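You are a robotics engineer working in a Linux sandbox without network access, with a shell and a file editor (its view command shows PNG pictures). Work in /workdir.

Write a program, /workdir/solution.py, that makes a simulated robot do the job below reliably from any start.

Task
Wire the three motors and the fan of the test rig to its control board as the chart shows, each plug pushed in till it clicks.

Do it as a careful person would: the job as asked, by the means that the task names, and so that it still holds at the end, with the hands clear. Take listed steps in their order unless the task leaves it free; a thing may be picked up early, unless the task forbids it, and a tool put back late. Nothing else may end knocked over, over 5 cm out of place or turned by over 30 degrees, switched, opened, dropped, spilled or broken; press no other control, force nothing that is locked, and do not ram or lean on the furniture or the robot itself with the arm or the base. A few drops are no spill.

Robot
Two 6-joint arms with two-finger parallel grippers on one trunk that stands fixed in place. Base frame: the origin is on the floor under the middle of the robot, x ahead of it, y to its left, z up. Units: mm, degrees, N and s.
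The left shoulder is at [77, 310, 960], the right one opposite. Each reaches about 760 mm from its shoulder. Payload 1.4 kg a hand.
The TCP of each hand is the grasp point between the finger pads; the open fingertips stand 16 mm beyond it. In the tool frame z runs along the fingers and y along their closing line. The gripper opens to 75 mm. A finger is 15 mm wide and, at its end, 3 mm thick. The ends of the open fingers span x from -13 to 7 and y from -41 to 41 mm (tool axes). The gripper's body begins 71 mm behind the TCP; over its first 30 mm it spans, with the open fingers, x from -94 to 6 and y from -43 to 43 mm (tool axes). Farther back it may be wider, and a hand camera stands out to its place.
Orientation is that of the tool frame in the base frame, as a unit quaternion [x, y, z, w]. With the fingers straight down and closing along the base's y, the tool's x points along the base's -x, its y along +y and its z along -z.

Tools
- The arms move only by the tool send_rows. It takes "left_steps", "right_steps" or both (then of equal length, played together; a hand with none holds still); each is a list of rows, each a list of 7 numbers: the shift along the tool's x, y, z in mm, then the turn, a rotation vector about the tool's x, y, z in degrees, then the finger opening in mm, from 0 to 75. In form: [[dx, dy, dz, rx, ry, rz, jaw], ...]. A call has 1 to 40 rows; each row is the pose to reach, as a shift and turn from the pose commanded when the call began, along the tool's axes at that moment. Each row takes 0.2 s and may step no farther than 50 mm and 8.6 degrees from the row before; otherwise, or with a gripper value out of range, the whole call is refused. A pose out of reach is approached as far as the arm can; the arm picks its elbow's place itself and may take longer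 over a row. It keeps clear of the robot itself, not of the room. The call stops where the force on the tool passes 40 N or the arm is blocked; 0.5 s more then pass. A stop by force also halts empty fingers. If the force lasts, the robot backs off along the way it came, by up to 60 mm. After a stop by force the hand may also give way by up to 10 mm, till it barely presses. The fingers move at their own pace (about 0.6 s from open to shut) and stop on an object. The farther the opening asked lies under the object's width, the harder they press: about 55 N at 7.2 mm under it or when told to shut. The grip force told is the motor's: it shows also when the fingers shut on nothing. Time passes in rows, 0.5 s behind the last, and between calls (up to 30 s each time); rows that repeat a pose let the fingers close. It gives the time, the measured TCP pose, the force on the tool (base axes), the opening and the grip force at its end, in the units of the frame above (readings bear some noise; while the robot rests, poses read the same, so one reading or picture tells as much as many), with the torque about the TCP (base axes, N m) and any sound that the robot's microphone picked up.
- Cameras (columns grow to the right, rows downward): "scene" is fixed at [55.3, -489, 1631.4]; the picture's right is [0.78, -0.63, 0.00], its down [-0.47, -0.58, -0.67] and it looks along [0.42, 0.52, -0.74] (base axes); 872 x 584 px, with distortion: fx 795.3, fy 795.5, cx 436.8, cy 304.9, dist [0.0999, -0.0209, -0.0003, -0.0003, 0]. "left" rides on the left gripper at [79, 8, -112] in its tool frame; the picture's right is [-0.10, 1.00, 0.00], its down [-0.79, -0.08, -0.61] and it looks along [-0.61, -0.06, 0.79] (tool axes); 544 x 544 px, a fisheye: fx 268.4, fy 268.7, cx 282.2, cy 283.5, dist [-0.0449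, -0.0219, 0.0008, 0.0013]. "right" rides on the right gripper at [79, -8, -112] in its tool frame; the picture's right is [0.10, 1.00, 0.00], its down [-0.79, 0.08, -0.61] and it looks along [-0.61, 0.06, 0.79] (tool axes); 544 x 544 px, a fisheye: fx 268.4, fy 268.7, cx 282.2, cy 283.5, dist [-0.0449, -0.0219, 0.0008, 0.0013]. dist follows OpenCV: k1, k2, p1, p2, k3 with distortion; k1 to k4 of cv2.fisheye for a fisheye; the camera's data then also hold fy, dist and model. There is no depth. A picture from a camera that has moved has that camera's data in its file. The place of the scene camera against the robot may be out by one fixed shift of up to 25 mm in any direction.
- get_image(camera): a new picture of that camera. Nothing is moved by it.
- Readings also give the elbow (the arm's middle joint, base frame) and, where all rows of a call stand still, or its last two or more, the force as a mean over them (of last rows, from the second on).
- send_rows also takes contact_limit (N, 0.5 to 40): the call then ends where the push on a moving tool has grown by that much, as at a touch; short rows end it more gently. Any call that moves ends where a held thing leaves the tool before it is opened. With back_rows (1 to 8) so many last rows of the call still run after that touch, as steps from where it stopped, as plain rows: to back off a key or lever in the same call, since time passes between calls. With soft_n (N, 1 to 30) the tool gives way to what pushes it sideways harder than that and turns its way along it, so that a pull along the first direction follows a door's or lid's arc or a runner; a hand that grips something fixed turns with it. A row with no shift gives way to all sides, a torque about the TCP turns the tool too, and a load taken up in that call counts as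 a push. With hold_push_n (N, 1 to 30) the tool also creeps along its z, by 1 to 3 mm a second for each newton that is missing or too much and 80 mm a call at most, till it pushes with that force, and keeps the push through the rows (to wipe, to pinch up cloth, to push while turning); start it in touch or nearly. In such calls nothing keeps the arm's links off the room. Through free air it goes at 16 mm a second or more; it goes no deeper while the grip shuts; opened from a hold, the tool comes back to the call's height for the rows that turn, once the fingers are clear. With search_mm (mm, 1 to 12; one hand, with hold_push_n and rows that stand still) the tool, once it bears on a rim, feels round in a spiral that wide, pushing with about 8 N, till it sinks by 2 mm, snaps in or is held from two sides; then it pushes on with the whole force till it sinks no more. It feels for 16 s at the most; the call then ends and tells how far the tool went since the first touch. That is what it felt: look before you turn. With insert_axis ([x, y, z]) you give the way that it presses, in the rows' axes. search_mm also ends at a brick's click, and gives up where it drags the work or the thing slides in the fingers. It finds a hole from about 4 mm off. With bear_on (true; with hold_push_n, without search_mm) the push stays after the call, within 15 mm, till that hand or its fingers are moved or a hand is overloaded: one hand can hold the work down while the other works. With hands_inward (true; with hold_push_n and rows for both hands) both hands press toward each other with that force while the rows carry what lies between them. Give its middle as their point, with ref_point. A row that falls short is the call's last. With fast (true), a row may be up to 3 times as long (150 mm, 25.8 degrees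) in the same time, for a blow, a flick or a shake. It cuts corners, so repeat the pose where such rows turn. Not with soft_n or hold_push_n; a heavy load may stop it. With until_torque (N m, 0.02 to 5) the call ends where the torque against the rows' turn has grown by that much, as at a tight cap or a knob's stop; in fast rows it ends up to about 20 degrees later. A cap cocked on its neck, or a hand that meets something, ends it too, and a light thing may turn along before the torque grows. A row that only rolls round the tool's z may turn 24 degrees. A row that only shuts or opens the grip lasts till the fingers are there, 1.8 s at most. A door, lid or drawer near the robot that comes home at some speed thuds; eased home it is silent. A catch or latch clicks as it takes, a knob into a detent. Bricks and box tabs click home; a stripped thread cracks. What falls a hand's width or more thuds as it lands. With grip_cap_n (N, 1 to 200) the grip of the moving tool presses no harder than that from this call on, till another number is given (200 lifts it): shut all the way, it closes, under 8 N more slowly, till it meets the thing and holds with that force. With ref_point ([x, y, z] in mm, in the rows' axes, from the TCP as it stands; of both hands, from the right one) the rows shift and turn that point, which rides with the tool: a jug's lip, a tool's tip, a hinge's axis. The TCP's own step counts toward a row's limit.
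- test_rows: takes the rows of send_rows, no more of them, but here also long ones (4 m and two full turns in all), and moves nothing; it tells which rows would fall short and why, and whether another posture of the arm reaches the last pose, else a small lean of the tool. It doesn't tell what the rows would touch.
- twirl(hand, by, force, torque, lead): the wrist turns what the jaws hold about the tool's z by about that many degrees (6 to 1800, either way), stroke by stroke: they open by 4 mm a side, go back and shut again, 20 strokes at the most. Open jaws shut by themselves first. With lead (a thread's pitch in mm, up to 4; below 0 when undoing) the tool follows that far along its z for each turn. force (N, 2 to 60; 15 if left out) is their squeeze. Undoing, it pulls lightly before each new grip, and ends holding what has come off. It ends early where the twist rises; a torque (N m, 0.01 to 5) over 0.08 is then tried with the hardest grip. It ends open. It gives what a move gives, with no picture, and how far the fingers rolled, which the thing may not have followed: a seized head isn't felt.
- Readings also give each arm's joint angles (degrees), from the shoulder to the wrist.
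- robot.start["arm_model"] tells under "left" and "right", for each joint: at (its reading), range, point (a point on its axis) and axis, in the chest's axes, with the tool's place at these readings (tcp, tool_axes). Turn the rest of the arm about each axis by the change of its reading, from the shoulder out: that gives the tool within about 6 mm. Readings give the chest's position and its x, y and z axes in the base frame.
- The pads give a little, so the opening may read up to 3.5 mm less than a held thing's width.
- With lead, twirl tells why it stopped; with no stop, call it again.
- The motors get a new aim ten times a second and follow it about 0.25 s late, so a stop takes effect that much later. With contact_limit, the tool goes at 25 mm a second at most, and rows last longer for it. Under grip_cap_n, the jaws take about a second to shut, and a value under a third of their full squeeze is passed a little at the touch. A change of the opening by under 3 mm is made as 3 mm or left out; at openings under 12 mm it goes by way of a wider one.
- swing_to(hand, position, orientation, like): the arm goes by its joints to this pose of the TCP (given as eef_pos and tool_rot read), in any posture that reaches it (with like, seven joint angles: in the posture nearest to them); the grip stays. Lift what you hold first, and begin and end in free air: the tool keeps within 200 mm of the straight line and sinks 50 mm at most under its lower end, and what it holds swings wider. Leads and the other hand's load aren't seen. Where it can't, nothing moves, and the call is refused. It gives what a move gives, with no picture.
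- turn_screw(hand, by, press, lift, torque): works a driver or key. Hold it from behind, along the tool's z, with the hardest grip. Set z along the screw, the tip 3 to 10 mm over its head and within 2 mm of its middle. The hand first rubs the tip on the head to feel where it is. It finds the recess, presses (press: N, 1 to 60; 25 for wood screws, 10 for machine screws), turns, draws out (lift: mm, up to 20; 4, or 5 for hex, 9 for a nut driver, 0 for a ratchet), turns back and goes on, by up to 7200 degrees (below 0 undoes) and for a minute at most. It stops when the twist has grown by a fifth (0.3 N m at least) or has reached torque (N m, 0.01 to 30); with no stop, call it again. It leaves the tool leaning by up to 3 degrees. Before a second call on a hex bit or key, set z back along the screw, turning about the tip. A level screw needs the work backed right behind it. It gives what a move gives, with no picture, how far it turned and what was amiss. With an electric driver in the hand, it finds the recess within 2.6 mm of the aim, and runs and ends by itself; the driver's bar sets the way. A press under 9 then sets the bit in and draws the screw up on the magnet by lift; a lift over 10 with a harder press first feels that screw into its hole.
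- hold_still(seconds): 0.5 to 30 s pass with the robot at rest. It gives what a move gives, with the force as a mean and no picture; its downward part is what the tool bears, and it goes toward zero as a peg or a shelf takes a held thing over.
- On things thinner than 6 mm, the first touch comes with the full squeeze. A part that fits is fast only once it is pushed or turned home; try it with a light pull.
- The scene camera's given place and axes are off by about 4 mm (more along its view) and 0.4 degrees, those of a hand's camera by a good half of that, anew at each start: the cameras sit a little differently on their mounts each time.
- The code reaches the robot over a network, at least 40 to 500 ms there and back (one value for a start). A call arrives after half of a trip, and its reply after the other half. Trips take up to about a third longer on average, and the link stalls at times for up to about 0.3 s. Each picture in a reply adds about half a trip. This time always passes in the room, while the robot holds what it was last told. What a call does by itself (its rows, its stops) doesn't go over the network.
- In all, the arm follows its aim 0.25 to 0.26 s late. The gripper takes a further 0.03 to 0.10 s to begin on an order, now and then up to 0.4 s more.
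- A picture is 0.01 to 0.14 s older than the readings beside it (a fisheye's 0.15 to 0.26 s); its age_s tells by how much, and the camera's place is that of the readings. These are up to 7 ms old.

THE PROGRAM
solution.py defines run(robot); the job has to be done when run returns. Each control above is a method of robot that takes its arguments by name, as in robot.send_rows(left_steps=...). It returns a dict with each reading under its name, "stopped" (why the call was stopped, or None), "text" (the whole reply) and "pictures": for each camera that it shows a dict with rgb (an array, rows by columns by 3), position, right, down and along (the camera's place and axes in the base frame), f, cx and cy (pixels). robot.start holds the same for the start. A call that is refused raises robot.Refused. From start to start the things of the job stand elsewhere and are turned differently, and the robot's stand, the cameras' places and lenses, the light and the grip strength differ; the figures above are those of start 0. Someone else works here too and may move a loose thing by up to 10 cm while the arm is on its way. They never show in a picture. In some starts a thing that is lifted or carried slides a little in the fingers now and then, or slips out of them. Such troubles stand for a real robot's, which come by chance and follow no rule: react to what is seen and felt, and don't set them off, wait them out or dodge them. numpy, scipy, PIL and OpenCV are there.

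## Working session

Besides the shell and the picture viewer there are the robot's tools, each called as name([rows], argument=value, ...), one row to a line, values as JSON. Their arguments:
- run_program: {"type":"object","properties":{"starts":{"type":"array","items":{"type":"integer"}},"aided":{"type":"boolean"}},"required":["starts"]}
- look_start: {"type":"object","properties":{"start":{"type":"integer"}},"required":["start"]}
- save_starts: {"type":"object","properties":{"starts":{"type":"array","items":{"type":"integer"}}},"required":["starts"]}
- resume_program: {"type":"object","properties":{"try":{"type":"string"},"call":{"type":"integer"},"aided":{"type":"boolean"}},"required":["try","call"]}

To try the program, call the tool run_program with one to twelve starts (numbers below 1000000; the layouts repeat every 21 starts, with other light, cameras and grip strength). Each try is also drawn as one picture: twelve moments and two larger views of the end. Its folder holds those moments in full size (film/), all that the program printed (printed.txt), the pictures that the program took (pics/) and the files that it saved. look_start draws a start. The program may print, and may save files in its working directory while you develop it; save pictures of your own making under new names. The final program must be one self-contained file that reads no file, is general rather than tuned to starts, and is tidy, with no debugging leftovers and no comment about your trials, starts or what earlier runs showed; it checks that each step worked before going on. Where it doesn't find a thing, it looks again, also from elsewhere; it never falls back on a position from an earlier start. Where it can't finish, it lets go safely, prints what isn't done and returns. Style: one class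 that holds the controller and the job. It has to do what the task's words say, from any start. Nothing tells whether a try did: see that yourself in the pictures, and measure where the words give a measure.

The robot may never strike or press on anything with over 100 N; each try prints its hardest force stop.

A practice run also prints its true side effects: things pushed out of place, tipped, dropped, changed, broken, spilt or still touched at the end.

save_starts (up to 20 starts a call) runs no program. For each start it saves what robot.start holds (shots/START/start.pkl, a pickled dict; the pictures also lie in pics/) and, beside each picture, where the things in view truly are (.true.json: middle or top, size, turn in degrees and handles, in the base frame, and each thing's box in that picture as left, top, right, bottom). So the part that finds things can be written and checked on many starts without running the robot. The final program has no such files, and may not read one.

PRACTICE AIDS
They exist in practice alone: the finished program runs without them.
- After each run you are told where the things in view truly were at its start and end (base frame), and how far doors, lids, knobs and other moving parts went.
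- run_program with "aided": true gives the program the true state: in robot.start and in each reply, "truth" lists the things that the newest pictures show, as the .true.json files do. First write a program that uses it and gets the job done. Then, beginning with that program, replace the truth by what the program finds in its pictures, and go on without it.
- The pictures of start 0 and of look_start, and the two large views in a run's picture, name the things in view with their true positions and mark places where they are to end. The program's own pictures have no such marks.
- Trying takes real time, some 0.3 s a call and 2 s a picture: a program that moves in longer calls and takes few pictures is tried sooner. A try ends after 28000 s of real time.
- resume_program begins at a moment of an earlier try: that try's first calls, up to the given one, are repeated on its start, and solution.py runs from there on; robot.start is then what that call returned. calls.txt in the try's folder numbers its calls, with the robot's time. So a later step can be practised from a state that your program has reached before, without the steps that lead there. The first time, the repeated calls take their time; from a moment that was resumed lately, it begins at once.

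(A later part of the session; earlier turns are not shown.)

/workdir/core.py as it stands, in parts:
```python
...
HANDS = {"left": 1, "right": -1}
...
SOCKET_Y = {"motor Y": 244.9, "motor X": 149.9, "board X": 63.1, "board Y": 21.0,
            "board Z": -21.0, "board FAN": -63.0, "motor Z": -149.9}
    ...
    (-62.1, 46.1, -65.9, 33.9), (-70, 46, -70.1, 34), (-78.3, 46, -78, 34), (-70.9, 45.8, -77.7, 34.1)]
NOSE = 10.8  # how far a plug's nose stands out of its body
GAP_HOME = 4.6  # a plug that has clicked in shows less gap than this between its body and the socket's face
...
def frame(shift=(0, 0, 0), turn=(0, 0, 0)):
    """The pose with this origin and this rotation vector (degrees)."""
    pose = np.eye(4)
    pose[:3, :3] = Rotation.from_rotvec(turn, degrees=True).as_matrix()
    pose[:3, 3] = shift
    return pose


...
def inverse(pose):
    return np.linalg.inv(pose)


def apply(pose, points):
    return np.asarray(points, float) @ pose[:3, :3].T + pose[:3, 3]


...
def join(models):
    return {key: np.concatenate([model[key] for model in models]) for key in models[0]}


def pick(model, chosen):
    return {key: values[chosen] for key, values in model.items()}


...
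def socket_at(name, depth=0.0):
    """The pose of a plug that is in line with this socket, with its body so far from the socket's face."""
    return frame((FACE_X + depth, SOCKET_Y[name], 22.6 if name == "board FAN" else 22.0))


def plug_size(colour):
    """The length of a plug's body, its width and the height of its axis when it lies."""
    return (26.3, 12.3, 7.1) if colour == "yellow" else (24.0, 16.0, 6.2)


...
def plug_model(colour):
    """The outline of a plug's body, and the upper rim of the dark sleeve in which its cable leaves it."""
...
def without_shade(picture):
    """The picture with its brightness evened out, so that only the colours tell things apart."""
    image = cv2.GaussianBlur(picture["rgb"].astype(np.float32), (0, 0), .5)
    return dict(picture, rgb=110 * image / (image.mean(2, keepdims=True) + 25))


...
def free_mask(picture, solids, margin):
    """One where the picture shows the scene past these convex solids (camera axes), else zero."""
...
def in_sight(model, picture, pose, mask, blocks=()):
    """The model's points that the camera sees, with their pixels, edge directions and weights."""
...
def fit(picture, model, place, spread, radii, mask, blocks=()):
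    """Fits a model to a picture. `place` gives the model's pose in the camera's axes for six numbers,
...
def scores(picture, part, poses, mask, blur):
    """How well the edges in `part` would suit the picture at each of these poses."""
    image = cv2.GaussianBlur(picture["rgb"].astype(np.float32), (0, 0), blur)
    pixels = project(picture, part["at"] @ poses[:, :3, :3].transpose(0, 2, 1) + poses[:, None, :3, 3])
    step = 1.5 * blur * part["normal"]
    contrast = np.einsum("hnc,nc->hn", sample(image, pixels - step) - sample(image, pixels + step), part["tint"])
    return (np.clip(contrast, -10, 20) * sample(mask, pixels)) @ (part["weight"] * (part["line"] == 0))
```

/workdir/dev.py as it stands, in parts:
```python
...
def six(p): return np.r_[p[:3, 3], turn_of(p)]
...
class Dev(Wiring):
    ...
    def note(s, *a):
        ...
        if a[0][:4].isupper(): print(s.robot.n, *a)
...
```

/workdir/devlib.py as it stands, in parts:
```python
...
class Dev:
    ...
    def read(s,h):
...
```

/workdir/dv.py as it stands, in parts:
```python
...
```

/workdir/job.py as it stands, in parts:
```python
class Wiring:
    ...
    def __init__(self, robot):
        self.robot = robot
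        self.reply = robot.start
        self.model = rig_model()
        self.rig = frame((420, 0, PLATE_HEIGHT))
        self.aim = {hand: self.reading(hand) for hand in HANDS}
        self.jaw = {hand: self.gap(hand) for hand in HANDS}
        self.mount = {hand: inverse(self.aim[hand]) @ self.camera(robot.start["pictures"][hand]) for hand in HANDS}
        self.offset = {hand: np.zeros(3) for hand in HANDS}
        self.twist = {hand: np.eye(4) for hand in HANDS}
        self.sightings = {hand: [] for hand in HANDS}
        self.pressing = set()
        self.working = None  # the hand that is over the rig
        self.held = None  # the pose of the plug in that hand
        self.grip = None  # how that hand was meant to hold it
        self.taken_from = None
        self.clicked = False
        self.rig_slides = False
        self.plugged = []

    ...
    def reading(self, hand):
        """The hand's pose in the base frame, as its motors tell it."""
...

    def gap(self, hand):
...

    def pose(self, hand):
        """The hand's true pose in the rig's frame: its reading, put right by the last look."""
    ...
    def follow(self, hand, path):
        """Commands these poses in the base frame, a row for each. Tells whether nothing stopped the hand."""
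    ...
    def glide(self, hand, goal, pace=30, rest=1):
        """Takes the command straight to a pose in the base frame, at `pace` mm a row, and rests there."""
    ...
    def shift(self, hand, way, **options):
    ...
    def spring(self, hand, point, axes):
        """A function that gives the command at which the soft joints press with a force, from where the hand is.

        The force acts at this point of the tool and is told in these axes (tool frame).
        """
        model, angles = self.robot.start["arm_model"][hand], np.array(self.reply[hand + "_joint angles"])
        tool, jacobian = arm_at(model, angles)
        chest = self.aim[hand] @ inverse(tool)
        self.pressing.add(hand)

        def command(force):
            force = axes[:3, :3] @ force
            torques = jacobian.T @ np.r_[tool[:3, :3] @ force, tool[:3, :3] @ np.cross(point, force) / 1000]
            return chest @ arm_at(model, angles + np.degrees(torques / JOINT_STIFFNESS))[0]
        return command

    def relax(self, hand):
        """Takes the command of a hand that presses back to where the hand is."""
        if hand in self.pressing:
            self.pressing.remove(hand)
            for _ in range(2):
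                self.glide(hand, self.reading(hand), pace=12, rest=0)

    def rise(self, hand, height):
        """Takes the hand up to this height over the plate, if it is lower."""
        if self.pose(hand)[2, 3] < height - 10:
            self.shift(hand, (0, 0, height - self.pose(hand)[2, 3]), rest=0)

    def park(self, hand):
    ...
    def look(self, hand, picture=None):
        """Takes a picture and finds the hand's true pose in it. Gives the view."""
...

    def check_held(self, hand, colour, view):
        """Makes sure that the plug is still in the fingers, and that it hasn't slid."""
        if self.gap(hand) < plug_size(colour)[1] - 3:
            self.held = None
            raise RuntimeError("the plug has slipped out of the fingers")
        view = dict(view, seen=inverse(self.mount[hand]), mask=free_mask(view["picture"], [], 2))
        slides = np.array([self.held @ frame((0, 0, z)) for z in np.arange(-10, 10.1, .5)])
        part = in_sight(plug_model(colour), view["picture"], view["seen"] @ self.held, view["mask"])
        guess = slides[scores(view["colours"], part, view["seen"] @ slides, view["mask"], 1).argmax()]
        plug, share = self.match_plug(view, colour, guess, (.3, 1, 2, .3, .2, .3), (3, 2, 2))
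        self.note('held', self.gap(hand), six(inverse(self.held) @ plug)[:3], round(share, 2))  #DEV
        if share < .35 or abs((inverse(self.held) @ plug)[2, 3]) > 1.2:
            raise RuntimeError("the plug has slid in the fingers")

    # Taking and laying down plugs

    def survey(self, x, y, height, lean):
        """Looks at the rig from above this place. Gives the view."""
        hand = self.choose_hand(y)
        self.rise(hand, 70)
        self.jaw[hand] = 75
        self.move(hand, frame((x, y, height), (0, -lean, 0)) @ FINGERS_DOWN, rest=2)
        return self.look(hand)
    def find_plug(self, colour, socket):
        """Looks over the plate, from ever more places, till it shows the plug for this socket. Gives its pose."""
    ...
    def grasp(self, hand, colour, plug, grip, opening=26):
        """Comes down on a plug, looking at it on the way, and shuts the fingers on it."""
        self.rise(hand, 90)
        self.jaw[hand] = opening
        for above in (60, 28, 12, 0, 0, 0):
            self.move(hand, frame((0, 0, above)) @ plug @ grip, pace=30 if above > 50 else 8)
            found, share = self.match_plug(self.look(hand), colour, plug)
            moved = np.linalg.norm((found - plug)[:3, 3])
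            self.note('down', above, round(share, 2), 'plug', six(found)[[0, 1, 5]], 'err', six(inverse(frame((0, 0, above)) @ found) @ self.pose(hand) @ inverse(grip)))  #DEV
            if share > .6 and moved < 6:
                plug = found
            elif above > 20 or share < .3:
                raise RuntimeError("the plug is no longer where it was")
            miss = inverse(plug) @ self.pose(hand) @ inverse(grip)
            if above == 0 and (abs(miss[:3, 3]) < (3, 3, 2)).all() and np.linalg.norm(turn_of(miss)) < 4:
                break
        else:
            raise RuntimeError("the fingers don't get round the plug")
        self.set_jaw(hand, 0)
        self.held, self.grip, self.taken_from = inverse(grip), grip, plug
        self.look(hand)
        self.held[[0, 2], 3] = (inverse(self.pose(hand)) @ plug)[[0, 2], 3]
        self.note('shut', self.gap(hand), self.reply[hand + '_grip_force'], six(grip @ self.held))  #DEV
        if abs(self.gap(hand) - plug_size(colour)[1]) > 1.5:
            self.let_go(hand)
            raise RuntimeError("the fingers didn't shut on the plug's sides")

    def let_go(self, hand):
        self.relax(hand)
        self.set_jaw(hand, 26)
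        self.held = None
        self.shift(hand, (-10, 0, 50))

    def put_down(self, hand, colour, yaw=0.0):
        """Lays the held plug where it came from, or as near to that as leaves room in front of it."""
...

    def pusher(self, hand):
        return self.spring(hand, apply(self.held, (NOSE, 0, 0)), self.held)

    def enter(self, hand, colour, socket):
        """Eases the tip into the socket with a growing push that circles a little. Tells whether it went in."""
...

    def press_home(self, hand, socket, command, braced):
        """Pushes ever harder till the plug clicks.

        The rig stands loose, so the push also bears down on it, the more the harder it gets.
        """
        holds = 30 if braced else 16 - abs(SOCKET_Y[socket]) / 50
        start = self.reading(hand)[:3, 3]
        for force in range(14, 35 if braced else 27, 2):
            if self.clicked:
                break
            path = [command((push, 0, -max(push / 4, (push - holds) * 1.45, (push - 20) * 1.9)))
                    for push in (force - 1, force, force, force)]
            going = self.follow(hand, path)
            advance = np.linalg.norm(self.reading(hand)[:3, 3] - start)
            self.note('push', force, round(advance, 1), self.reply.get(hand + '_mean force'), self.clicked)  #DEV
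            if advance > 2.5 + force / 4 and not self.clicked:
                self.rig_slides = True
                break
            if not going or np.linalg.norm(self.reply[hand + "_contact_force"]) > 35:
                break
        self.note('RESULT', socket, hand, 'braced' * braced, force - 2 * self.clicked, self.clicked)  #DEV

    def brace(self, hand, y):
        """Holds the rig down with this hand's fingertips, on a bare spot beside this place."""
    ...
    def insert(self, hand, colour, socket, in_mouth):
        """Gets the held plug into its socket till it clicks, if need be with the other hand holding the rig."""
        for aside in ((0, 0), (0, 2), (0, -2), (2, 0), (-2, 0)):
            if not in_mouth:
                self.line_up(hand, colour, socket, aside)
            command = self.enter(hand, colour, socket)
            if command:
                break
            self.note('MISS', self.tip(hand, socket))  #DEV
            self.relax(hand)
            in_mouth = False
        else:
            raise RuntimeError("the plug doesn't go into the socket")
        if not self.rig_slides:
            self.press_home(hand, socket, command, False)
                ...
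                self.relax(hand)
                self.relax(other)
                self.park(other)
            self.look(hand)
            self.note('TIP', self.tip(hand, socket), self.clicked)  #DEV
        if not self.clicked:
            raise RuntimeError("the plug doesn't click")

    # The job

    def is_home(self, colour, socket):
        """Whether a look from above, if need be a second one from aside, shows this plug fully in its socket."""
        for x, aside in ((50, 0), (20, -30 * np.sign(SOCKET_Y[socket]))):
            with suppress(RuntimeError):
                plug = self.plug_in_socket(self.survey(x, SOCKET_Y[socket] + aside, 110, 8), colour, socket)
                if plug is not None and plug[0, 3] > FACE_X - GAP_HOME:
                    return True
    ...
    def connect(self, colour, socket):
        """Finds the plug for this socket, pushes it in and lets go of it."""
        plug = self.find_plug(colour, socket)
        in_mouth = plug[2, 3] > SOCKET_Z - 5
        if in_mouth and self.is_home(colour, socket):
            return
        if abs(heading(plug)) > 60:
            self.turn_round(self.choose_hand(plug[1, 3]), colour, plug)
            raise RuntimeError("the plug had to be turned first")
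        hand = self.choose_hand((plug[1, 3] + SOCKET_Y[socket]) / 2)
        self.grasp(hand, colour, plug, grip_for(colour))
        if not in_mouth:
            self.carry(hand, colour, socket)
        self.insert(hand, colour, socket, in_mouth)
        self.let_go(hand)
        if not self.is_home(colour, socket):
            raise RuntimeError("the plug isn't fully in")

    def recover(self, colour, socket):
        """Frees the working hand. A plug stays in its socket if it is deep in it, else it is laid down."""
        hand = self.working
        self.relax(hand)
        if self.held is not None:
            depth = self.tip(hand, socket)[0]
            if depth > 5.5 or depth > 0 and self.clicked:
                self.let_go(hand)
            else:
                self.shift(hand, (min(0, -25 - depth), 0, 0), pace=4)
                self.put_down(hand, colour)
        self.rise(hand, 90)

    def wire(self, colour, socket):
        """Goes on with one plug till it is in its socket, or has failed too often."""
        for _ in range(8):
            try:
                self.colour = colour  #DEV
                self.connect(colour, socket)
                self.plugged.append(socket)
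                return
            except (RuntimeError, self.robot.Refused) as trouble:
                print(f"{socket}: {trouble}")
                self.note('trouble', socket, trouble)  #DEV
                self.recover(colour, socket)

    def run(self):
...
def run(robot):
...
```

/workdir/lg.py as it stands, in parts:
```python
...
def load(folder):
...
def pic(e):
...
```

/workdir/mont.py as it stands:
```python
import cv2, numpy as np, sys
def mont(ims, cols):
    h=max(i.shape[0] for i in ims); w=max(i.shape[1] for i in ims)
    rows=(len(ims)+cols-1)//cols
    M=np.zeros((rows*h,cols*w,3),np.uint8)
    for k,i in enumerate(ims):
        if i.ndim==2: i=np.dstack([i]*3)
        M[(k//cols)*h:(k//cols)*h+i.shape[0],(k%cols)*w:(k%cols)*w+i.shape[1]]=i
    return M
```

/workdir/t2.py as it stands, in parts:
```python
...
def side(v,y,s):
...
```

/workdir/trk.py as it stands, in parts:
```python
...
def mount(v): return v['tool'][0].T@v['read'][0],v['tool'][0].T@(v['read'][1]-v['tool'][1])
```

View /workdir/runs/021_start4/film.png

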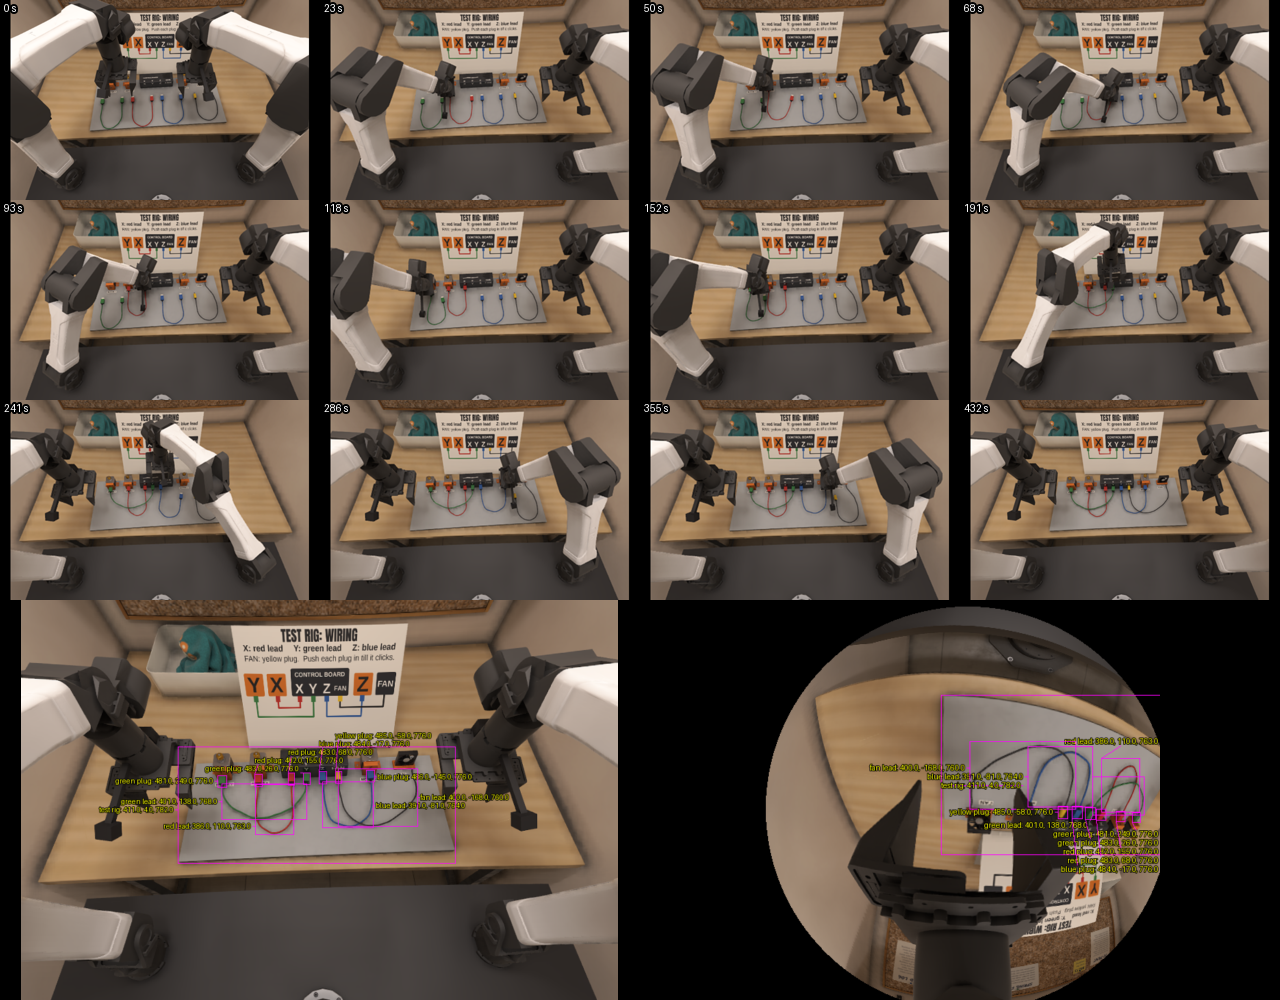

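```bash
cd /workdir && cat > v2.py <<'EOF'
from lg import *
import sys
exec(open('/workdir/job.py').read().split('def run(robot)')[0])
def meas(e, p, rear, raw=False):
    colour = e['colour']; held = e['held']
    m = plug_model(colour)
    if rear: m = pick(m, m['at'][:, 0] < rear - plug_size(colour)[0])
    seen = inverse(e['mount']); mask = free_mask(p, [], 2); col = p if raw else without_shade(p)
    slides = np.array([held @ frame((0, 0, z)) for z in np.arange(-10, 10.1, .5)])
    part = in_sight(m, p, seen @ held, mask)
    g = slides[scores(col, part, seen @ slides, mask, 1).argmax()]
    st, share, _ = fit(col, m, lambda x: seen @ g @ frame(x[:3], x[3:]), (.05, 1, 2, .3, .05, .05), (3, 2, 2), mask)
    return (inverse(held) @ g @ frame(st[:3], st[3:]))[2, 3], share
for folder in sys.argv[1:]:
    looks, replies = load(folder)
    groups = {}
    for n, e in sorted(looks.items()):
        if e['held'] is not None and e['seen'] is not None: groups.setdefault(e['held'].tobytes(), []).append(e)
    print(folder)
    for g in groups.values():
        g = [e for e in g if e['hand'] == g[0]['hand']]
        if len(g) < 2: continue
        R = np.array([[meas(e, pic(e), *o) for e in g] for o in ((1,), (1, True))])
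        print('%3d %-6s %-5s' % (g[0]['n'], g[0]['colour'], g[0]['hand']), ' | '.join(' '.join('%4.1f' % v for v in r[:, 0]) + ' (%.2f)' % r[:, 1].min() for r in R))
EOF
python v2.py 021_start4 021_start5 021_start6 021_start7; python - <<'EOF'
import pickle
L = pickle.load(open('/workdir/runs/021_start4/log.pkl','rb'))
for n,k,kw,r in L['replies']:
    if 227<=n<=248 and k=='send_rows': print(n, [h for h in kw], r['right_eef_pos'], r['right_contact_force'], r['left_eef_pos'], r['left_contact_force'])
EOF
```

```text
021_start4
 16 red    left  -0.1 -0.2 -0.1  0.1 -0.0 -0.0 -0.2 -1.3 (0.61) |  0.4 -0.1 -0.3 -0.4 -0.2 -0.2 -0.2 -0.5 (0.55)
 58 red    left   0.3 -0.1  0.5  0.5  0.5  0.3  0.5 -0.3 (0.72) |  0.5  0.2  0.2  0.5  0.4  0.3  0.6  0.4 (0.61)
 92 green  left  -0.2  0.0  0.2  0.1  0.1  0.3 -0.1 -0.5 (0.54) | -0.3 -0.1 -0.0 -0.5 -0.0 -0.2 -0.2 -0.2 (0.65)
131 green  left   0.1 -0.4  0.2  0.2  0.3 -0.1  0.2 -0.2 (0.61) | -0.1 -0.3  0.4  0.1  0.3  0.0  0.3  0.0 (0.61)
170 blue   right  0.3  0.0  0.3  0.2  0.2 -0.0  0.1 -0.1 (0.70) |  0.3  0.2  0.2  0.1  0.2 -0.1  0.1  0.1 (0.85)
206 blue   right  0.1  0.4  0.2  0.4  0.3  0.2  0.0 -0.0 (0.70) |  0.1  0.1  0.1  0.2  0.1  0.0  0.1 -0.1 (0.90)
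260 blue   right  0.2  0.4  0.4  0.4  0.4  0.3  0.3 -0.1 (0.81) |  0.3  0.3  0.3  0.3  0.2  0.2  0.2  0.0 (0.85)
298 yellow right -0.1 -0.4 -0.4 -0.4 -0.4 -0.3  0.1  0.0 (0.71) |  0.4  0.3  0.3  0.3  0.3  0.3  0.8  0.7 (0.90)
021_start5
 16 red    left   0.0  0.2  0.1  0.1  0.1 -0.0 -0.1 -0.1 (0.75) |  0.2  0.0 -0.1  0.0  0.1  0.0 -0.0  0.0 (0.72)
 56 red    right  1.6  1.3 (0.81) |  1.7  1.4 (0.95)
 77 red    right  0.2  0.0  0.5  0.4  0.4  0.3  0.2 -0.0 (0.81) |  0.3 -0.1  0.4  0.3  0.3  0.3  0.2  0.2 (0.80)
115 green  left  -0.9 -0.6 -0.6 -0.5 -0.6 -0.6 -0.7 -1.0 (0.72) | -0.4 -0.6 -0.6 -0.5 -0.6 -0.5 -0.7 -0.9 (0.56)
157 green  left   0.2 -0.2  0.0  0.1  0.1  0.1 -0.1 -0.1 (0.64) |  0.4 -0.1 -0.1  0.1  0.3  0.1 -0.0  0.1 (0.39)
193 blue   right  1.0  0.6  1.0  0.9  1.0  0.9  0.9  0.1 (0.70) |  1.1  0.6  0.9  0.8  0.8  0.9  0.8  0.3 (0.70)
230 blue   right  0.2  0.0  0.1  0.3  0.2  0.2 -0.0 -0.3 (0.75) |  0.2  0.2  0.1  0.2  0.1  0.1  0.0 -0.2 (0.81)
267 yellow right -0.4 -0.5 -0.4 -0.5 -0.5 -0.4 -0.4 -0.4 (0.59) |  0.3  0.3  0.3  0.3  0.3  0.2  0.2  0.3 (0.95)
021_start6
 16 red    left  -0.3 -0.5 -0.2 -0.2 -0.1 -0.3 -0.4 -0.6 (0.75) | -0.2 -0.2 -0.2 -0.3 -0.2 -0.3 -0.3 -0.2 (0.61)
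 55 red    right  0.3 -0.1  0.3  0.3  0.2  0.2  0.1 -0.4 (0.54) |  0.5  0.0  0.3  0.2  0.2  0.1  0.1 -0.0 (0.61)
 93 green  left  -0.1 -0.2 -0.1 -0.2 -0.3 -0.3 -0.4 -0.6 (0.72) | -0.0 -0.3 -0.2 -0.3 -0.2 -0.2 -0.4 -0.5 (0.61)
131 green  right -0.4 -0.6 -0.5 -0.3 -0.5 -0.4 -0.6 -0.9 (0.72) | -0.4 -0.6 -0.5 -0.3 -0.4 -0.5 -0.6 -0.7 (0.65)
168 blue   right  0.2 -0.2  0.2  0.1  0.0  0.1  0.0 -0.5 (0.55) |  0.3 -0.2  0.1  0.0 -0.1  0.0 -0.0 -0.2 (0.65)
204 blue   right  0.3  0.5  0.4  0.5  0.2  0.3  0.3 -0.0 (0.72) |  0.4  0.3  0.2  0.4  0.2  0.2  0.2  0.2 (0.86)
242 yellow right -0.0 -0.1 -0.1 -0.1 (0.75) |  0.5  0.6  0.6  0.7 (1.00)
267 yellow right -0.4 -0.4 -0.3 -0.3 -0.4 -0.4 -0.0 -0.3 (0.80) |  0.3  0.3  0.4  0.4  0.3  0.3  0.6  0.5 (1.00)
021_start7
 16 red    left  -0.4 -0.4 -0.4 -0.4 -0.4 -0.5 -0.7 -0.3 (0.75) | -0.1 -0.5 -0.5 -0.3 -0.4 -0.6 -0.8 -0.2 (0.50)
 55 red    left  -0.1 -0.2 -0.0 -0.1 -0.0 -0.1 -0.3 -0.2 (0.65) |  0.2 -0.3 -0.0 -0.0 -0.1 -0.2 -0.4 -0.2 (0.58)
 91 green  left  -0.6 -0.7 -0.5 -0.5 -0.5 -0.6 -0.6 -0.9 (0.75) | -0.5 -0.7 -0.4 -0.6 -0.6 -0.6 -0.6 -0.8 (0.61)
129 green  left   0.4  0.2  0.3  0.6  0.3  0.3  0.4  0.0 (0.58) |  0.6  0.4  0.5  0.6  0.1  0.3  0.4  0.3 (0.65)
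165 blue   right  0.4 -0.2  0.5  0.3  0.3  0.2 -0.2 -0.4 (0.44) |  0.3 -0.1  0.4  0.2  0.2 -0.0 -0.1 -0.2 (0.57)
202 blue   right  0.3  0.4  0.5  0.5  0.3  0.4  0.2 -0.1 (0.55) |  0.3  0.3  0.3  0.3  0.2  0.3  0.2  0.0 (0.72)
238 yellow right  0.3  0.2  0.3  0.2  0.4 (0.69) |  1.0  0.9  0.9  1.0  1.0 (1.00)
265 yellow right -0.2 -0.4 -0.4 -0.4 -0.3 -0.4 -0.5 -0.4 (0.79) |  0.3  0.2  0.2  0.1  0.2  0.2  0.2  0.2 (1.00)
227 ['right_steps'] [482.7, -142.8, 791.5] [-22.1, -1.7, 15.9] [301.0, 282.4, 960.8] [0.3, 0.2, -1.1]
228 ['right_steps'] [479.4, -141.4, 791.7] [-3.2, -0.7, 3.8] [301.0, 282.3, 960.8] [-0.3, -0.1, -0.4]
229 ['right_steps'] [479.2, -141.2, 791.7] [0.0, 0.3, -1.5] [301.0, 282.4, 960.8] [0.3, -0.2, 0.4]
231 ['left_steps'] [479.3, -141.3, 791.7] [-1.8, -1.0, 0.6] [365.0, 6.5, 885.7] [-0.9, 0.0, -0.1]
233 ['left_steps'] [479.3, -141.3, 791.7] [-0.7, 0.5, 0.0] [363.3, -7.6, 795.3] [-0.2, 0.3, 0.4]
235 ['left_steps'] [479.3, -141.3, 791.7] [-0.6, 0.9, -1.0] [364.2, -5.1, 777.0] [-0.2, 1.0, 5.1]
236 ['left_steps'] [479.3, -141.3, 791.7] [-0.3, 1.1, -0.4] [351.5, -3.7, 765.2] [6.4, -1.0, 24.0]
237 ['right_steps'] [479.4, -141.3, 791.7] [-2.2, 0.6, 2.6] [351.6, -3.6, 765.1] [6.0, -0.5, 22.5]
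238 ['right_steps'] [479.4, -141.3, 791.7] [-1.9, -0.3, 2.1] [351.6, -3.6, 765.1] [6.0, -1.7, 23.6]
239 ['left_steps'] [479.3, -141.3, 791.7] [-3.6, -0.6, 3.4] [360.9, -6.0, 776.5] [0.5, -0.4, 2.3]
240 ['left_steps'] [479.3, -141.3, 791.7] [-4.8, -0.1, 5.7] [361.1, -4.6, 777.4] [0.9, 0.2, -0.3]
241 ['left_steps'] [479.3, -141.3, 791.7] [-2.6, -0.6, 5.6] [360.8, -2.5, 886.2] [-0.4, 0.1, -0.6]
242 ['left_steps'] [479.3, -141.3, 791.7] [-3.5, -0.7, 5.3] [300.5, 279.2, 959.3] [0.3, 0.3, -1.2]
243 ['right_steps'] [473.1, -138.9, 791.4] [9.2, 2.8, -5.7] [300.0, 279.0, 959.8] [0.1, -0.7, -0.4]
244 ['right_steps'] [408.8, -125.9, 808.5] [1.2, -0.1, -0.7] [300.0, 279.1, 959.8] [-0.6, 0.4, 0.0]
245 ['right_steps'] [427.7, -119.3, 781.8] [-0.7, -0.2, -0.3] [300.0, 279.1, 959.8] [-0.7, -0.4, 0.3]
246 ['right_steps'] [427.5, -119.7, 781.6] [-0.2, -1.0, 0.2] [300.0, 279.1, 959.8] [0.9, 0.3, 0.7]
247 ['right_steps'] [418.5, -120.7, 828.2] [-1.4, -0.3, 0.3] [300.0, 279.0, 959.8] [-0.5, 0.0, 0.2]
248 ['right_steps'] [419.5, -118.2, 849.8] [0.4, -0.6, -0.6] [300.0, 279.1, 959.8] [-0.6, 0.3, -0.5]
```

```bash
cd /workdir && cat > ed.py <<'EOF'
class Ed:
    def __init__(s, f): s.f = f; s.t = open(f).read()
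    def sub(s, old, new):
        assert s.t.count(old) == 1, (s.t.count(old), old)
        s.t = s.t.replace(old, new)
    def cut(s, a, b, new):
        assert s.t.count(a) == 1, (s.t.count(a), a)
        i = s.t.index(a); k = s.t.index(b, i)
        s.t = s.t[:i] + new + s.t[k:]
    def save(s): open(s.f, 'w').write(s.t)
EOF
grep -c "self.pressing" job.py; python - <<'EOF'
from ed import Ed
c = Ed('core.py')
c.sub("""22.6 if name == "board FAN" else 22.0))""", "PLUG_Z))")
c.sub("NOSE = 10.8", "PLUG_Z = 22.1  # the height of a plug's axis in its socket\nNOSE = 10.8")
c.save()
j = Ed('job.py')
j.sub("        self.pressing = set()\n", "")
j.sub("        self.pressing.add(hand)\n", "")
j.cut("        if hand in self.pressing:", "    def rise(", '''        for _ in range(2):
            if np.linalg.norm((self.aim[hand] - self.reading(hand))[:3, 3]) > 2.5:
                self.glide(hand, self.reading(hand), pace=12, rest=0)

''')
j.cut("    def check_held(", "    # Taking and laying", '''    def slide_in_fingers(self, hand, colour, view):
        """How much higher the held plug's rear face shows than it should. None if it doesn't show."""
        model = plug_model(colour)
        model = pick(model, model["at"][:, 0] < 1 - plug_size(colour)[0])
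        seen, mask = inverse(self.mount[hand]) @ self.held, free_mask(view["picture"], [], 2)
        rises = np.arange(-10, 10.1, .5)
        poses = np.array([seen @ frame((0, 0, rise)) for rise in rises])
        best = scores(view["colours"], in_sight(model, view["picture"], seen, mask), poses, mask, 1).argmax()
        state, share, _ = fit(view["colours"], model, lambda x: poses[best] @ frame(x[:3], x[3:]),
                              (.05, 1, 2, .3, .05, .05), (3, 2, 2), mask)
        self.note('held', self.gap(hand), '%.1f %.1f' % (state[1], rises[best] + state[2]), round(share, 2))  #DEV
        return rises[best] + state[2] if share > .3 else None

    def check_held(self, hand, colour, view):
        """Makes sure that the plug is still in the fingers, and that it hasn't slid."""
        if self.gap(hand) < plug_size(colour)[1] - 3:
            self.held = None
            raise RuntimeError("the plug has slipped out of the fingers")
        slide = self.slide_in_fingers(hand, colour, view)
        if slide is None or abs(slide) > 1.1:
            raise RuntimeError("the plug has slid in the fingers")

''')
j.cut("        self.held, self.grip, self.taken_from = inverse(grip), grip, plug", "    def let_go(", '''        self.held, self.grip, self.taken_from = inverse(grip), grip, plug
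        view = self.look(hand)
        self.held[[0, 2], 3] = (inverse(self.pose(hand)) @ plug)[[0, 2], 3]
        self.note('shut', self.gap(hand), self.reply[hand + '_grip_force'], six(grip @ self.held))  #DEV
        slide = self.slide_in_fingers(hand, colour, view)
        if slide is not None and abs(slide) < 2.5:
            self.held = self.held @ frame((0, 0, slide))
        if abs(self.gap(hand) - plug_size(colour)[1]) > 1.5:
            self.let_go(hand)
            raise RuntimeError("the fingers didn't shut on the plug's sides")

''')
j.cut("    def pusher(", "    def press_home(", '''    def enter(self, hand):
        """Eases the plug's tip into a socket with a growing push that circles a little. Gives the hand's spring."""
        command = self.spring(hand, apply(self.held, (NOSE, 0, 0)), self.held)
        forces = np.interp(range(1, 19), (0, 6, 12, 18), (0, 4, 6, 11))
        circling = [min(2.5, force / 2) * np.exp(1j * np.pi * k / 3) for k, force in enumerate(forces, 1)]
        self.follow(hand, [command((force, side.real, side.imag - force / 5)) for force, side in zip(forces, circling)]
                    + [command((11, 0, -3))])
        return command

    def is_entered(self, hand, socket):
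        """Whether a look shows the held plug's tip inside the socket."""
        self.look(hand)
        tip = self.tip(hand, socket)
        self.note('tip', tip, six(self.pose(hand) @ self.held)[3:], self.reply[hand + '_contact_force'], self.clicked)  #DEV
        return self.clicked or tip[0] > .8 and np.hypot(*tip[1:]) < 3.5

''')
j.cut("            command = self.enter(hand, colour, socket)\n            if command:", "    # The job", '''            command = self.enter(hand)
            if self.is_entered(hand, socket):
                break
            self.note('MISS', self.tip(hand, socket))  #DEV
            self.relax(hand)
            in_mouth = False
        else:
            raise RuntimeError("the plug doesn't go into the socket")
        if not self.rig_slides:
            self.press_home(hand, socket, command, False)
        self.relax(hand)
        if self.is_entered(hand, socket) and not self.clicked:
            other = next(name for name in HANDS if name != hand)
            try:
                self.brace(other, SOCKET_Y[socket])
                self.press_home(hand, socket, self.enter(hand), True)
            finally:
                self.relax(hand)
                self.relax(other)
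                self.park(other)
            self.is_entered(hand, socket)  #DEV
        if not self.clicked:
            raise RuntimeError("the plug doesn't click")

''')
j.sub("        plug = self.find_plug(colour, socket)\n        in_mouth", "        plug = self.find_plug(colour, socket)\n        self.clicked = False\n        in_mouth")
j.cut("    def recover(", "    def wire(", '''    def recover(self, colour, socket):
        """Frees the working hand. A plug that it holds is laid down, unless it sticks in the socket."""
        hand = self.working
        self.relax(hand)
        if self.held is not None and not self.clicked:
            if self.tip(hand, socket)[0] > -15:
                self.shift(hand, (-25 - self.tip(hand, socket)[0], 0, 0), pace=4)
                with suppress(RuntimeError):
                    self.look(hand)
            if self.tip(hand, socket)[0] < -3:
                self.put_down(hand, colour)
        if self.held is not None:
            self.let_go(hand)
        self.rise(hand, 90)

''')
j.save()
EOF
cat core.py job.py dev.py > solution.py && python -c "import solution"
```

```text
4
```

run_program(starts=[8,10,11,12,13,14])

```text
start 8: the program ran to its end; ended at 409 s after 288 calls; force stops 0; side effects: none; picture: runs/022_start8/film.png
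truly, at the start (base frame, mm): green lead middle [379.0, 286.0, 757.0]; green plug middle [476.0, 336.0, 760.0], turned -90.0 degrees; green plug middle [476.0, 236.0, 760.0], turned -90.0 degrees; red lead middle [380.0, 131.0, 757.0]; red plug middle [477.0, 181.0, 760.0], turned -90.0 degrees; red plug middle [477.0, 81.0, 760.0], turned -90.0 degrees; blue lead middle [382.0, -24.0, 757.0]; blue plug middle [478.0, 26.0, 760.0], turned -90.0 degrees; blue plug middle [479.0, -74.0, 760.0], turned -90.0 degrees; fan lead middle [421.0, -209.0, 756.0]; yellow plug middle [479.0, -149.0, 761.0], turned -90.0 degrees; test rig middle [465.0, 51.0, 782.0], turned -90.0 degrees
truly, at the end (base frame, mm): green lead middle [456.0, 184.0, 769.0]; green plug middle [536.0, 296.0, 776.0], turned -87.0 degrees; green plug middle [537.0, 73.0, 776.0], turned -92.0 degrees; red lead middle [440.0, 158.0, 764.0]; red plug middle [537.0, 202.0, 776.0], turned -90.0 degrees; red plug middle [537.0, 115.0, 776.0], turned -89.0 degrees; blue lead middle [444.0, -34.0, 764.0]; blue plug middle [538.0, 30.0, 776.0], turned -89.0 degrees; blue plug middle [539.0, -98.0, 776.0], turned -90.0 degrees; fan lead middle [452.0, -121.0, 759.0]; yellow plug middle [538.0, -11.0, 775.0], turned -89.0 degrees; test rig middle [465.0, 51.0, 782.0], turned -90.0 degrees
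33 RESULT motor X left  18 True
69 RESULT board X left  18 True
107 RESULT motor Y left  22 True
143 RESULT board Y left  18 True
181 RESULT board Z left  16 True
220 RESULT motor Z right  20 True
257 RESULT board FAN right  20 True
264 LOST rig

start 10: the program ran to its end; ended at 344 s after 285 calls; force stops 0; side effects: none; picture: runs/022_start10/film.png
truly, at the start (base frame, mm): green lead middle [336.0, 45.0, 757.0]; green plug middle [435.0, 92.0, 760.0], turned -92.0 degrees; green plug middle [431.0, -8.0, 760.0], turned -92.0 degrees; red lead middle [331.0, -110.0, 757.0]; red plug middle [430.0, -63.0, 760.0], turned -92.0 degrees; red plug middle [427.0, -163.0, 760.0], turned -92.0 degrees; blue lead middle [327.0, -264.0, 757.0]; blue plug middle [425.0, -218.0, 760.0], turned -92.0 degrees; blue plug middle [422.0, -318.0, 760.0], turned -92.0 degrees; fan lead middle [360.0, -450.0, 756.0]; yellow plug middle [420.0, -393.0, 761.0], turned -92.0 degrees; test rig middle [413.0, -192.0, 782.0], turned -92.0 degrees
truly, at the end (base frame, mm): green lead middle [409.0, -59.0, 769.0]; green plug middle [493.0, 50.0, 776.0], turned -90.0 degrees; green plug middle [486.0, -173.0, 776.0], turned -94.0 degrees; red lead middle [393.0, -84.0, 764.0]; red plug middle [490.0, -44.0, 776.0], turned -92.0 degrees; red plug middle [488.0, -131.0, 776.0], turned -92.0 degrees; blue lead middle [389.0, -277.0, 764.0]; blue plug middle [485.0, -215.0, 776.0], turned -91.0 degrees; blue plug middle [481.0, -344.0, 776.0], turned -92.0 degrees; fan lead middle [393.0, -363.0, 759.0]; yellow plug middle [483.0, -257.0, 775.0], turned -92.0 degrees; test rig middle [413.0, -192.0, 782.0], turned -92.0 degrees; wiring chart middle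 [690.0, -230.0, 873.0], turned -90.0 degrees
35 RESULT motor X right  22 True
73 RESULT board X right  22 True
110 RESULT motor Y left  18 True
148 RESULT board Y right  20 True
185 RESULT board Z right  20 True
224 RESULT motor Z right  24 True
260 RESULT board FAN right  18 True

start 11: the program ran to its end; ended at 323 s after 279 calls; force stops 0; side effects: none; picture: runs/022_start11/film.png
truly, at the start (base frame, mm): green lead middle [339.0, 239.0, 757.0]; green plug middle [435.0, 291.0, 760.0], turned -89.0 degrees; green plug middle [437.0, 191.0, 760.0], turned -89.0 degrees; red lead middle [342.0, 84.0, 757.0]; red plug middle [438.0, 136.0, 760.0], turned -89.0 degrees; red plug middle [440.0, 36.0, 760.0], turned -89.0 degrees; blue lead middle [345.0, -71.0, 757.0]; blue plug middle [440.0, -19.0, 760.0], turned -89.0 degrees; blue plug middle [442.0, -119.0, 760.0], turned -89.0 degrees; fan lead middle [386.0, -255.0, 756.0]; yellow plug middle [444.0, -194.0, 761.0], turned -89.0 degrees; test rig middle [427.0, 5.0, 782.0], turned -89.0 degrees; wiring chart middle [693.0, 1.0, 873.0], turned -89.0 degrees
truly, at the end (base frame, mm): green lead middle [417.0, 139.0, 768.0]; green plug middle [496.0, 251.0, 776.0], turned -87.0 degrees; green plug middle [500.0, 28.0, 776.0], turned -91.0 degrees; red lead middle [402.0, 112.0, 763.0]; red plug middle [498.0, 157.0, 776.0], turned -90.0 degrees; red plug middle [499.0, 70.0, 776.0], turned -88.0 degrees; blue lead middle [407.0, -80.0, 764.0]; blue plug middle [500.0, -15.0, 776.0], turned -89.0 degrees; blue plug middle [503.0, -143.0, 776.0], turned -89.0 degrees; fan lead middle [416.0, -167.0, 760.0]; yellow plug middle [501.0, -56.0, 776.0], turned -89.0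 degrees; test rig middle [427.0, 5.0, 782.0], turned -89.0 degrees
35 RESULT motor X left  22 True
73 RESULT board X left  22 True
111 RESULT motor Y left  22 True
146 RESULT board Y left  18 True
185 RESULT board Z right  20 True
220 RESULT motor Z right  16 True
254 RESULT board FAN right  14 True

start 12: the program ran to its end; ended at 350 s after 289 calls; force stops 0; side effects: none; picture: runs/022_start12/film.png
truly, at the start (base frame, mm): green lead middle [320.0, 97.0, 757.0]; green plug middle [416.0, 148.0, 760.0], turned -89.0 degrees; green plug middle [417.0, 48.0, 760.0], turned -89.0 degrees; red lead middle [322.0, -59.0, 757.0]; red plug middle [418.0, -7.0, 760.0], turned -89.0 degrees; red plug middle [419.0, -107.0, 760.0], turned -89.0 degrees; blue lead middle [324.0, -213.0, 757.0]; blue plug middle [420.0, -162.0, 760.0], turned -89.0 degrees; blue plug middle [421.0, -262.0, 760.0], turned -89.0 degrees; fan lead middle [365.0, -397.0, 756.0]; yellow plug middle [423.0, -337.0, 761.0], turned -89.0 degrees; test rig middle [407.0, -137.0, 782.0], turned -89.0 degrees; wiring chart middle [699.0, -176.0, 873.0], turned -91.0 degrees
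truly, at the end (base frame, mm): green lead middle [396.0, -4.0, 768.0]; green plug middle [476.0, 108.0, 776.0], turned -87.0 degrees; green plug middle [478.0, -114.0, 776.0], turned -93.0 degrees; red lead middle [382.0, -29.0, 764.0]; red plug middle [477.0, 14.0, 776.0], turned -91.0 degrees; red plug middle [479.0, -74.0, 776.0], turned -89.0 degrees; blue lead middle [387.0, -223.0, 764.0]; blue plug middle [480.0, -158.0, 776.0], turned -89.0 degrees; blue plug middle [482.0, -286.0, 776.0], turned -89.0 degrees; fan lead middle [396.0, -310.0, 760.0]; yellow plug middle [481.0, -199.0, 776.0], turned -90.0 degrees; test rig middle [407.0, -137.0, 782.0], turned -89.0 degrees; wiring chart middle [699.0, -176.0, 873.0], turned -91.0 degrees
32 RESULT motor X right  16 True
72 RESULT board X right  18 True
112 RESULT motor Y left  24 True
150 RESULT board Y right  18 True
188 RESULT board Z right  22 True
225 RESULT motor Z right  20 True
264 RESULT board FAN right  24 True

start 13: the program ran to its end; ended at 662 s after 521 calls; force stops 0; side effects: none; picture: runs/022_start13/film.png
truly, at the start (base frame, mm): green lead middle [331.0, 338.0, 757.0]; green plug middle [427.0, 388.0, 760.0], turned -90.0 degrees; green plug middle [428.0, 288.0, 760.0], turned -90.0 degrees; red lead middle [332.0, 182.0, 757.0]; red plug middle [428.0, 233.0, 760.0], turned -90.0 degrees; red plug middle [429.0, 133.0, 760.0], turned -90.0 degrees; blue lead middle [334.0, 28.0, 757.0]; blue plug middle [430.0, 78.0, 760.0], turned -90.0 degrees; blue plug middle [431.0, -22.0, 760.0], turned -90.0 degrees; fan lead middle [374.0, -157.0, 756.0]; yellow plug middle [431.0, -97.0, 761.0], turned -90.0 degrees; test rig middle [417.0, 103.0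, 782.0], turned -90.0 degrees; wiring chart middle [690.0, 80.0, 873.0], turned -91.0 degrees
truly, at the end (base frame, mm): green lead middle [407.0, 236.0, 769.0]; green plug middle [487.0, 348.0, 776.0], turned -86.0 degrees; green plug middle [489.0, 126.0, 776.0], turned -93.0 degrees; red lead middle [392.0, 210.0, 764.0]; red plug middle [488.0, 254.0, 776.0], turned -90.0 degrees; red plug middle [489.0, 167.0, 776.0], turned -89.0 degrees; blue lead middle [396.0, 18.0, 764.0]; blue plug middle [490.0, 83.0, 776.0], turned -88.0 degrees; blue plug middle [491.0, -46.0, 776.0], turned -90.0 degrees; fan lead middle [402.0, -70.0, 759.0]; yellow plug middle [485.0, 40.0, 774.0], turned -88.0 degrees; test rig middle [417.0, 103.0, 782.0], turned -90.0 degrees
36 RESULT motor X left  24 True
72 RESULT board X left  18 True
112 RESULT motor Y left  24 True
149 RESULT board Y left  20 True
188 RESULT board Z left  24 True
227 RESULT motor Z right  20 True
270 RESULT board FAN right  26 False
291 RESULT board FAN right braced 34 False
board FAN: the plug doesn't click
346 RESULT board FAN left braced 34 False
board FAN: the plug doesn't click
board FAN: the plug is no longer where it was
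board FAN: the plug is no longer where it was
board FAN: the plug is no longer where it was
board FAN: the plug is no longer where it was
board FAN: the plug is no longer where it was
board FAN: the plug is no longer where it was
board FAN: the plug is no longer where it was
board FAN: the plug is no longer where it was
board FAN: the plug is no longer where it was
board FAN: the plug is no longer where it was
board FAN: the plug is no longer where it was
board FAN: the plug is no longer where it was
board FAN: the plug is no longer where it was
board FAN: the plug is no longer where it was
Not plugged in: board FAN

start 14: the program ran to its end; ended at 423 s after 278 calls; force stops 0; side effects: none; picture: runs/022_start14/film.png
truly, at the start (base frame, mm): green lead middle [337.0, 244.0, 757.0]; green plug middle [436.0, 290.0, 760.0], turned -92.0 degrees; green plug middle [432.0, 190.0, 760.0], turned -92.0 degrees; red lead middle [331.0, 89.0, 757.0]; red plug middle [430.0, 136.0, 760.0], turned -92.0 degrees; red plug middle [426.0, 36.0, 760.0], turned -92.0 degrees; blue lead middle [326.0, -65.0, 757.0]; blue plug middle [424.0, -19.0, 760.0], turned -92.0 degrees; blue plug middle [420.0, -119.0, 760.0], turned -92.0 degrees; fan lead middle [357.0, -252.0, 756.0]; yellow plug middle [418.0, -194.0, 761.0], turned -92.0 degrees; test rig middle [412.0, 6.0, 782.0], turned -92.0 degrees; wiring chart middle [697.0, -10.0, 873.0], turned -92.0 degrees
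truly, at the end (base frame, mm): green lead middle [409.0, 140.0, 769.0]; green plug middle [494.0, 248.0, 776.0], turned -90.0 degrees; green plug middle [486.0, 25.0, 776.0], turned -95.0 degrees; red lead middle [393.0, 114.0, 764.0]; red plug middle [491.0, 153.0, 776.0], turned -93.0 degrees; red plug middle [487.0, 66.0, 776.0], turned -91.0 degrees; blue lead middle [388.0, -78.0, 764.0]; blue plug middle [484.0, -18.0, 776.0], turned -91.0 degrees; blue plug middle [480.0, -146.0, 776.0], turned -93.0 degrees; fan lead middle [392.0, -165.0, 760.0]; yellow plug middle [483.0, -60.0, 776.0], turned -92.0 degrees; test rig middle [412.0, 6.0, 782.0], turned -92.0 degrees
33 RESULT motor X left  18 True
69 RESULT board X left  18 True
105 RESULT motor Y left  18 True
143 RESULT board Y left  22 True
182 RESULT board Z right  20 True
219 RESULT motor Z right  20 True
253 RESULT board FAN right  14 True
```

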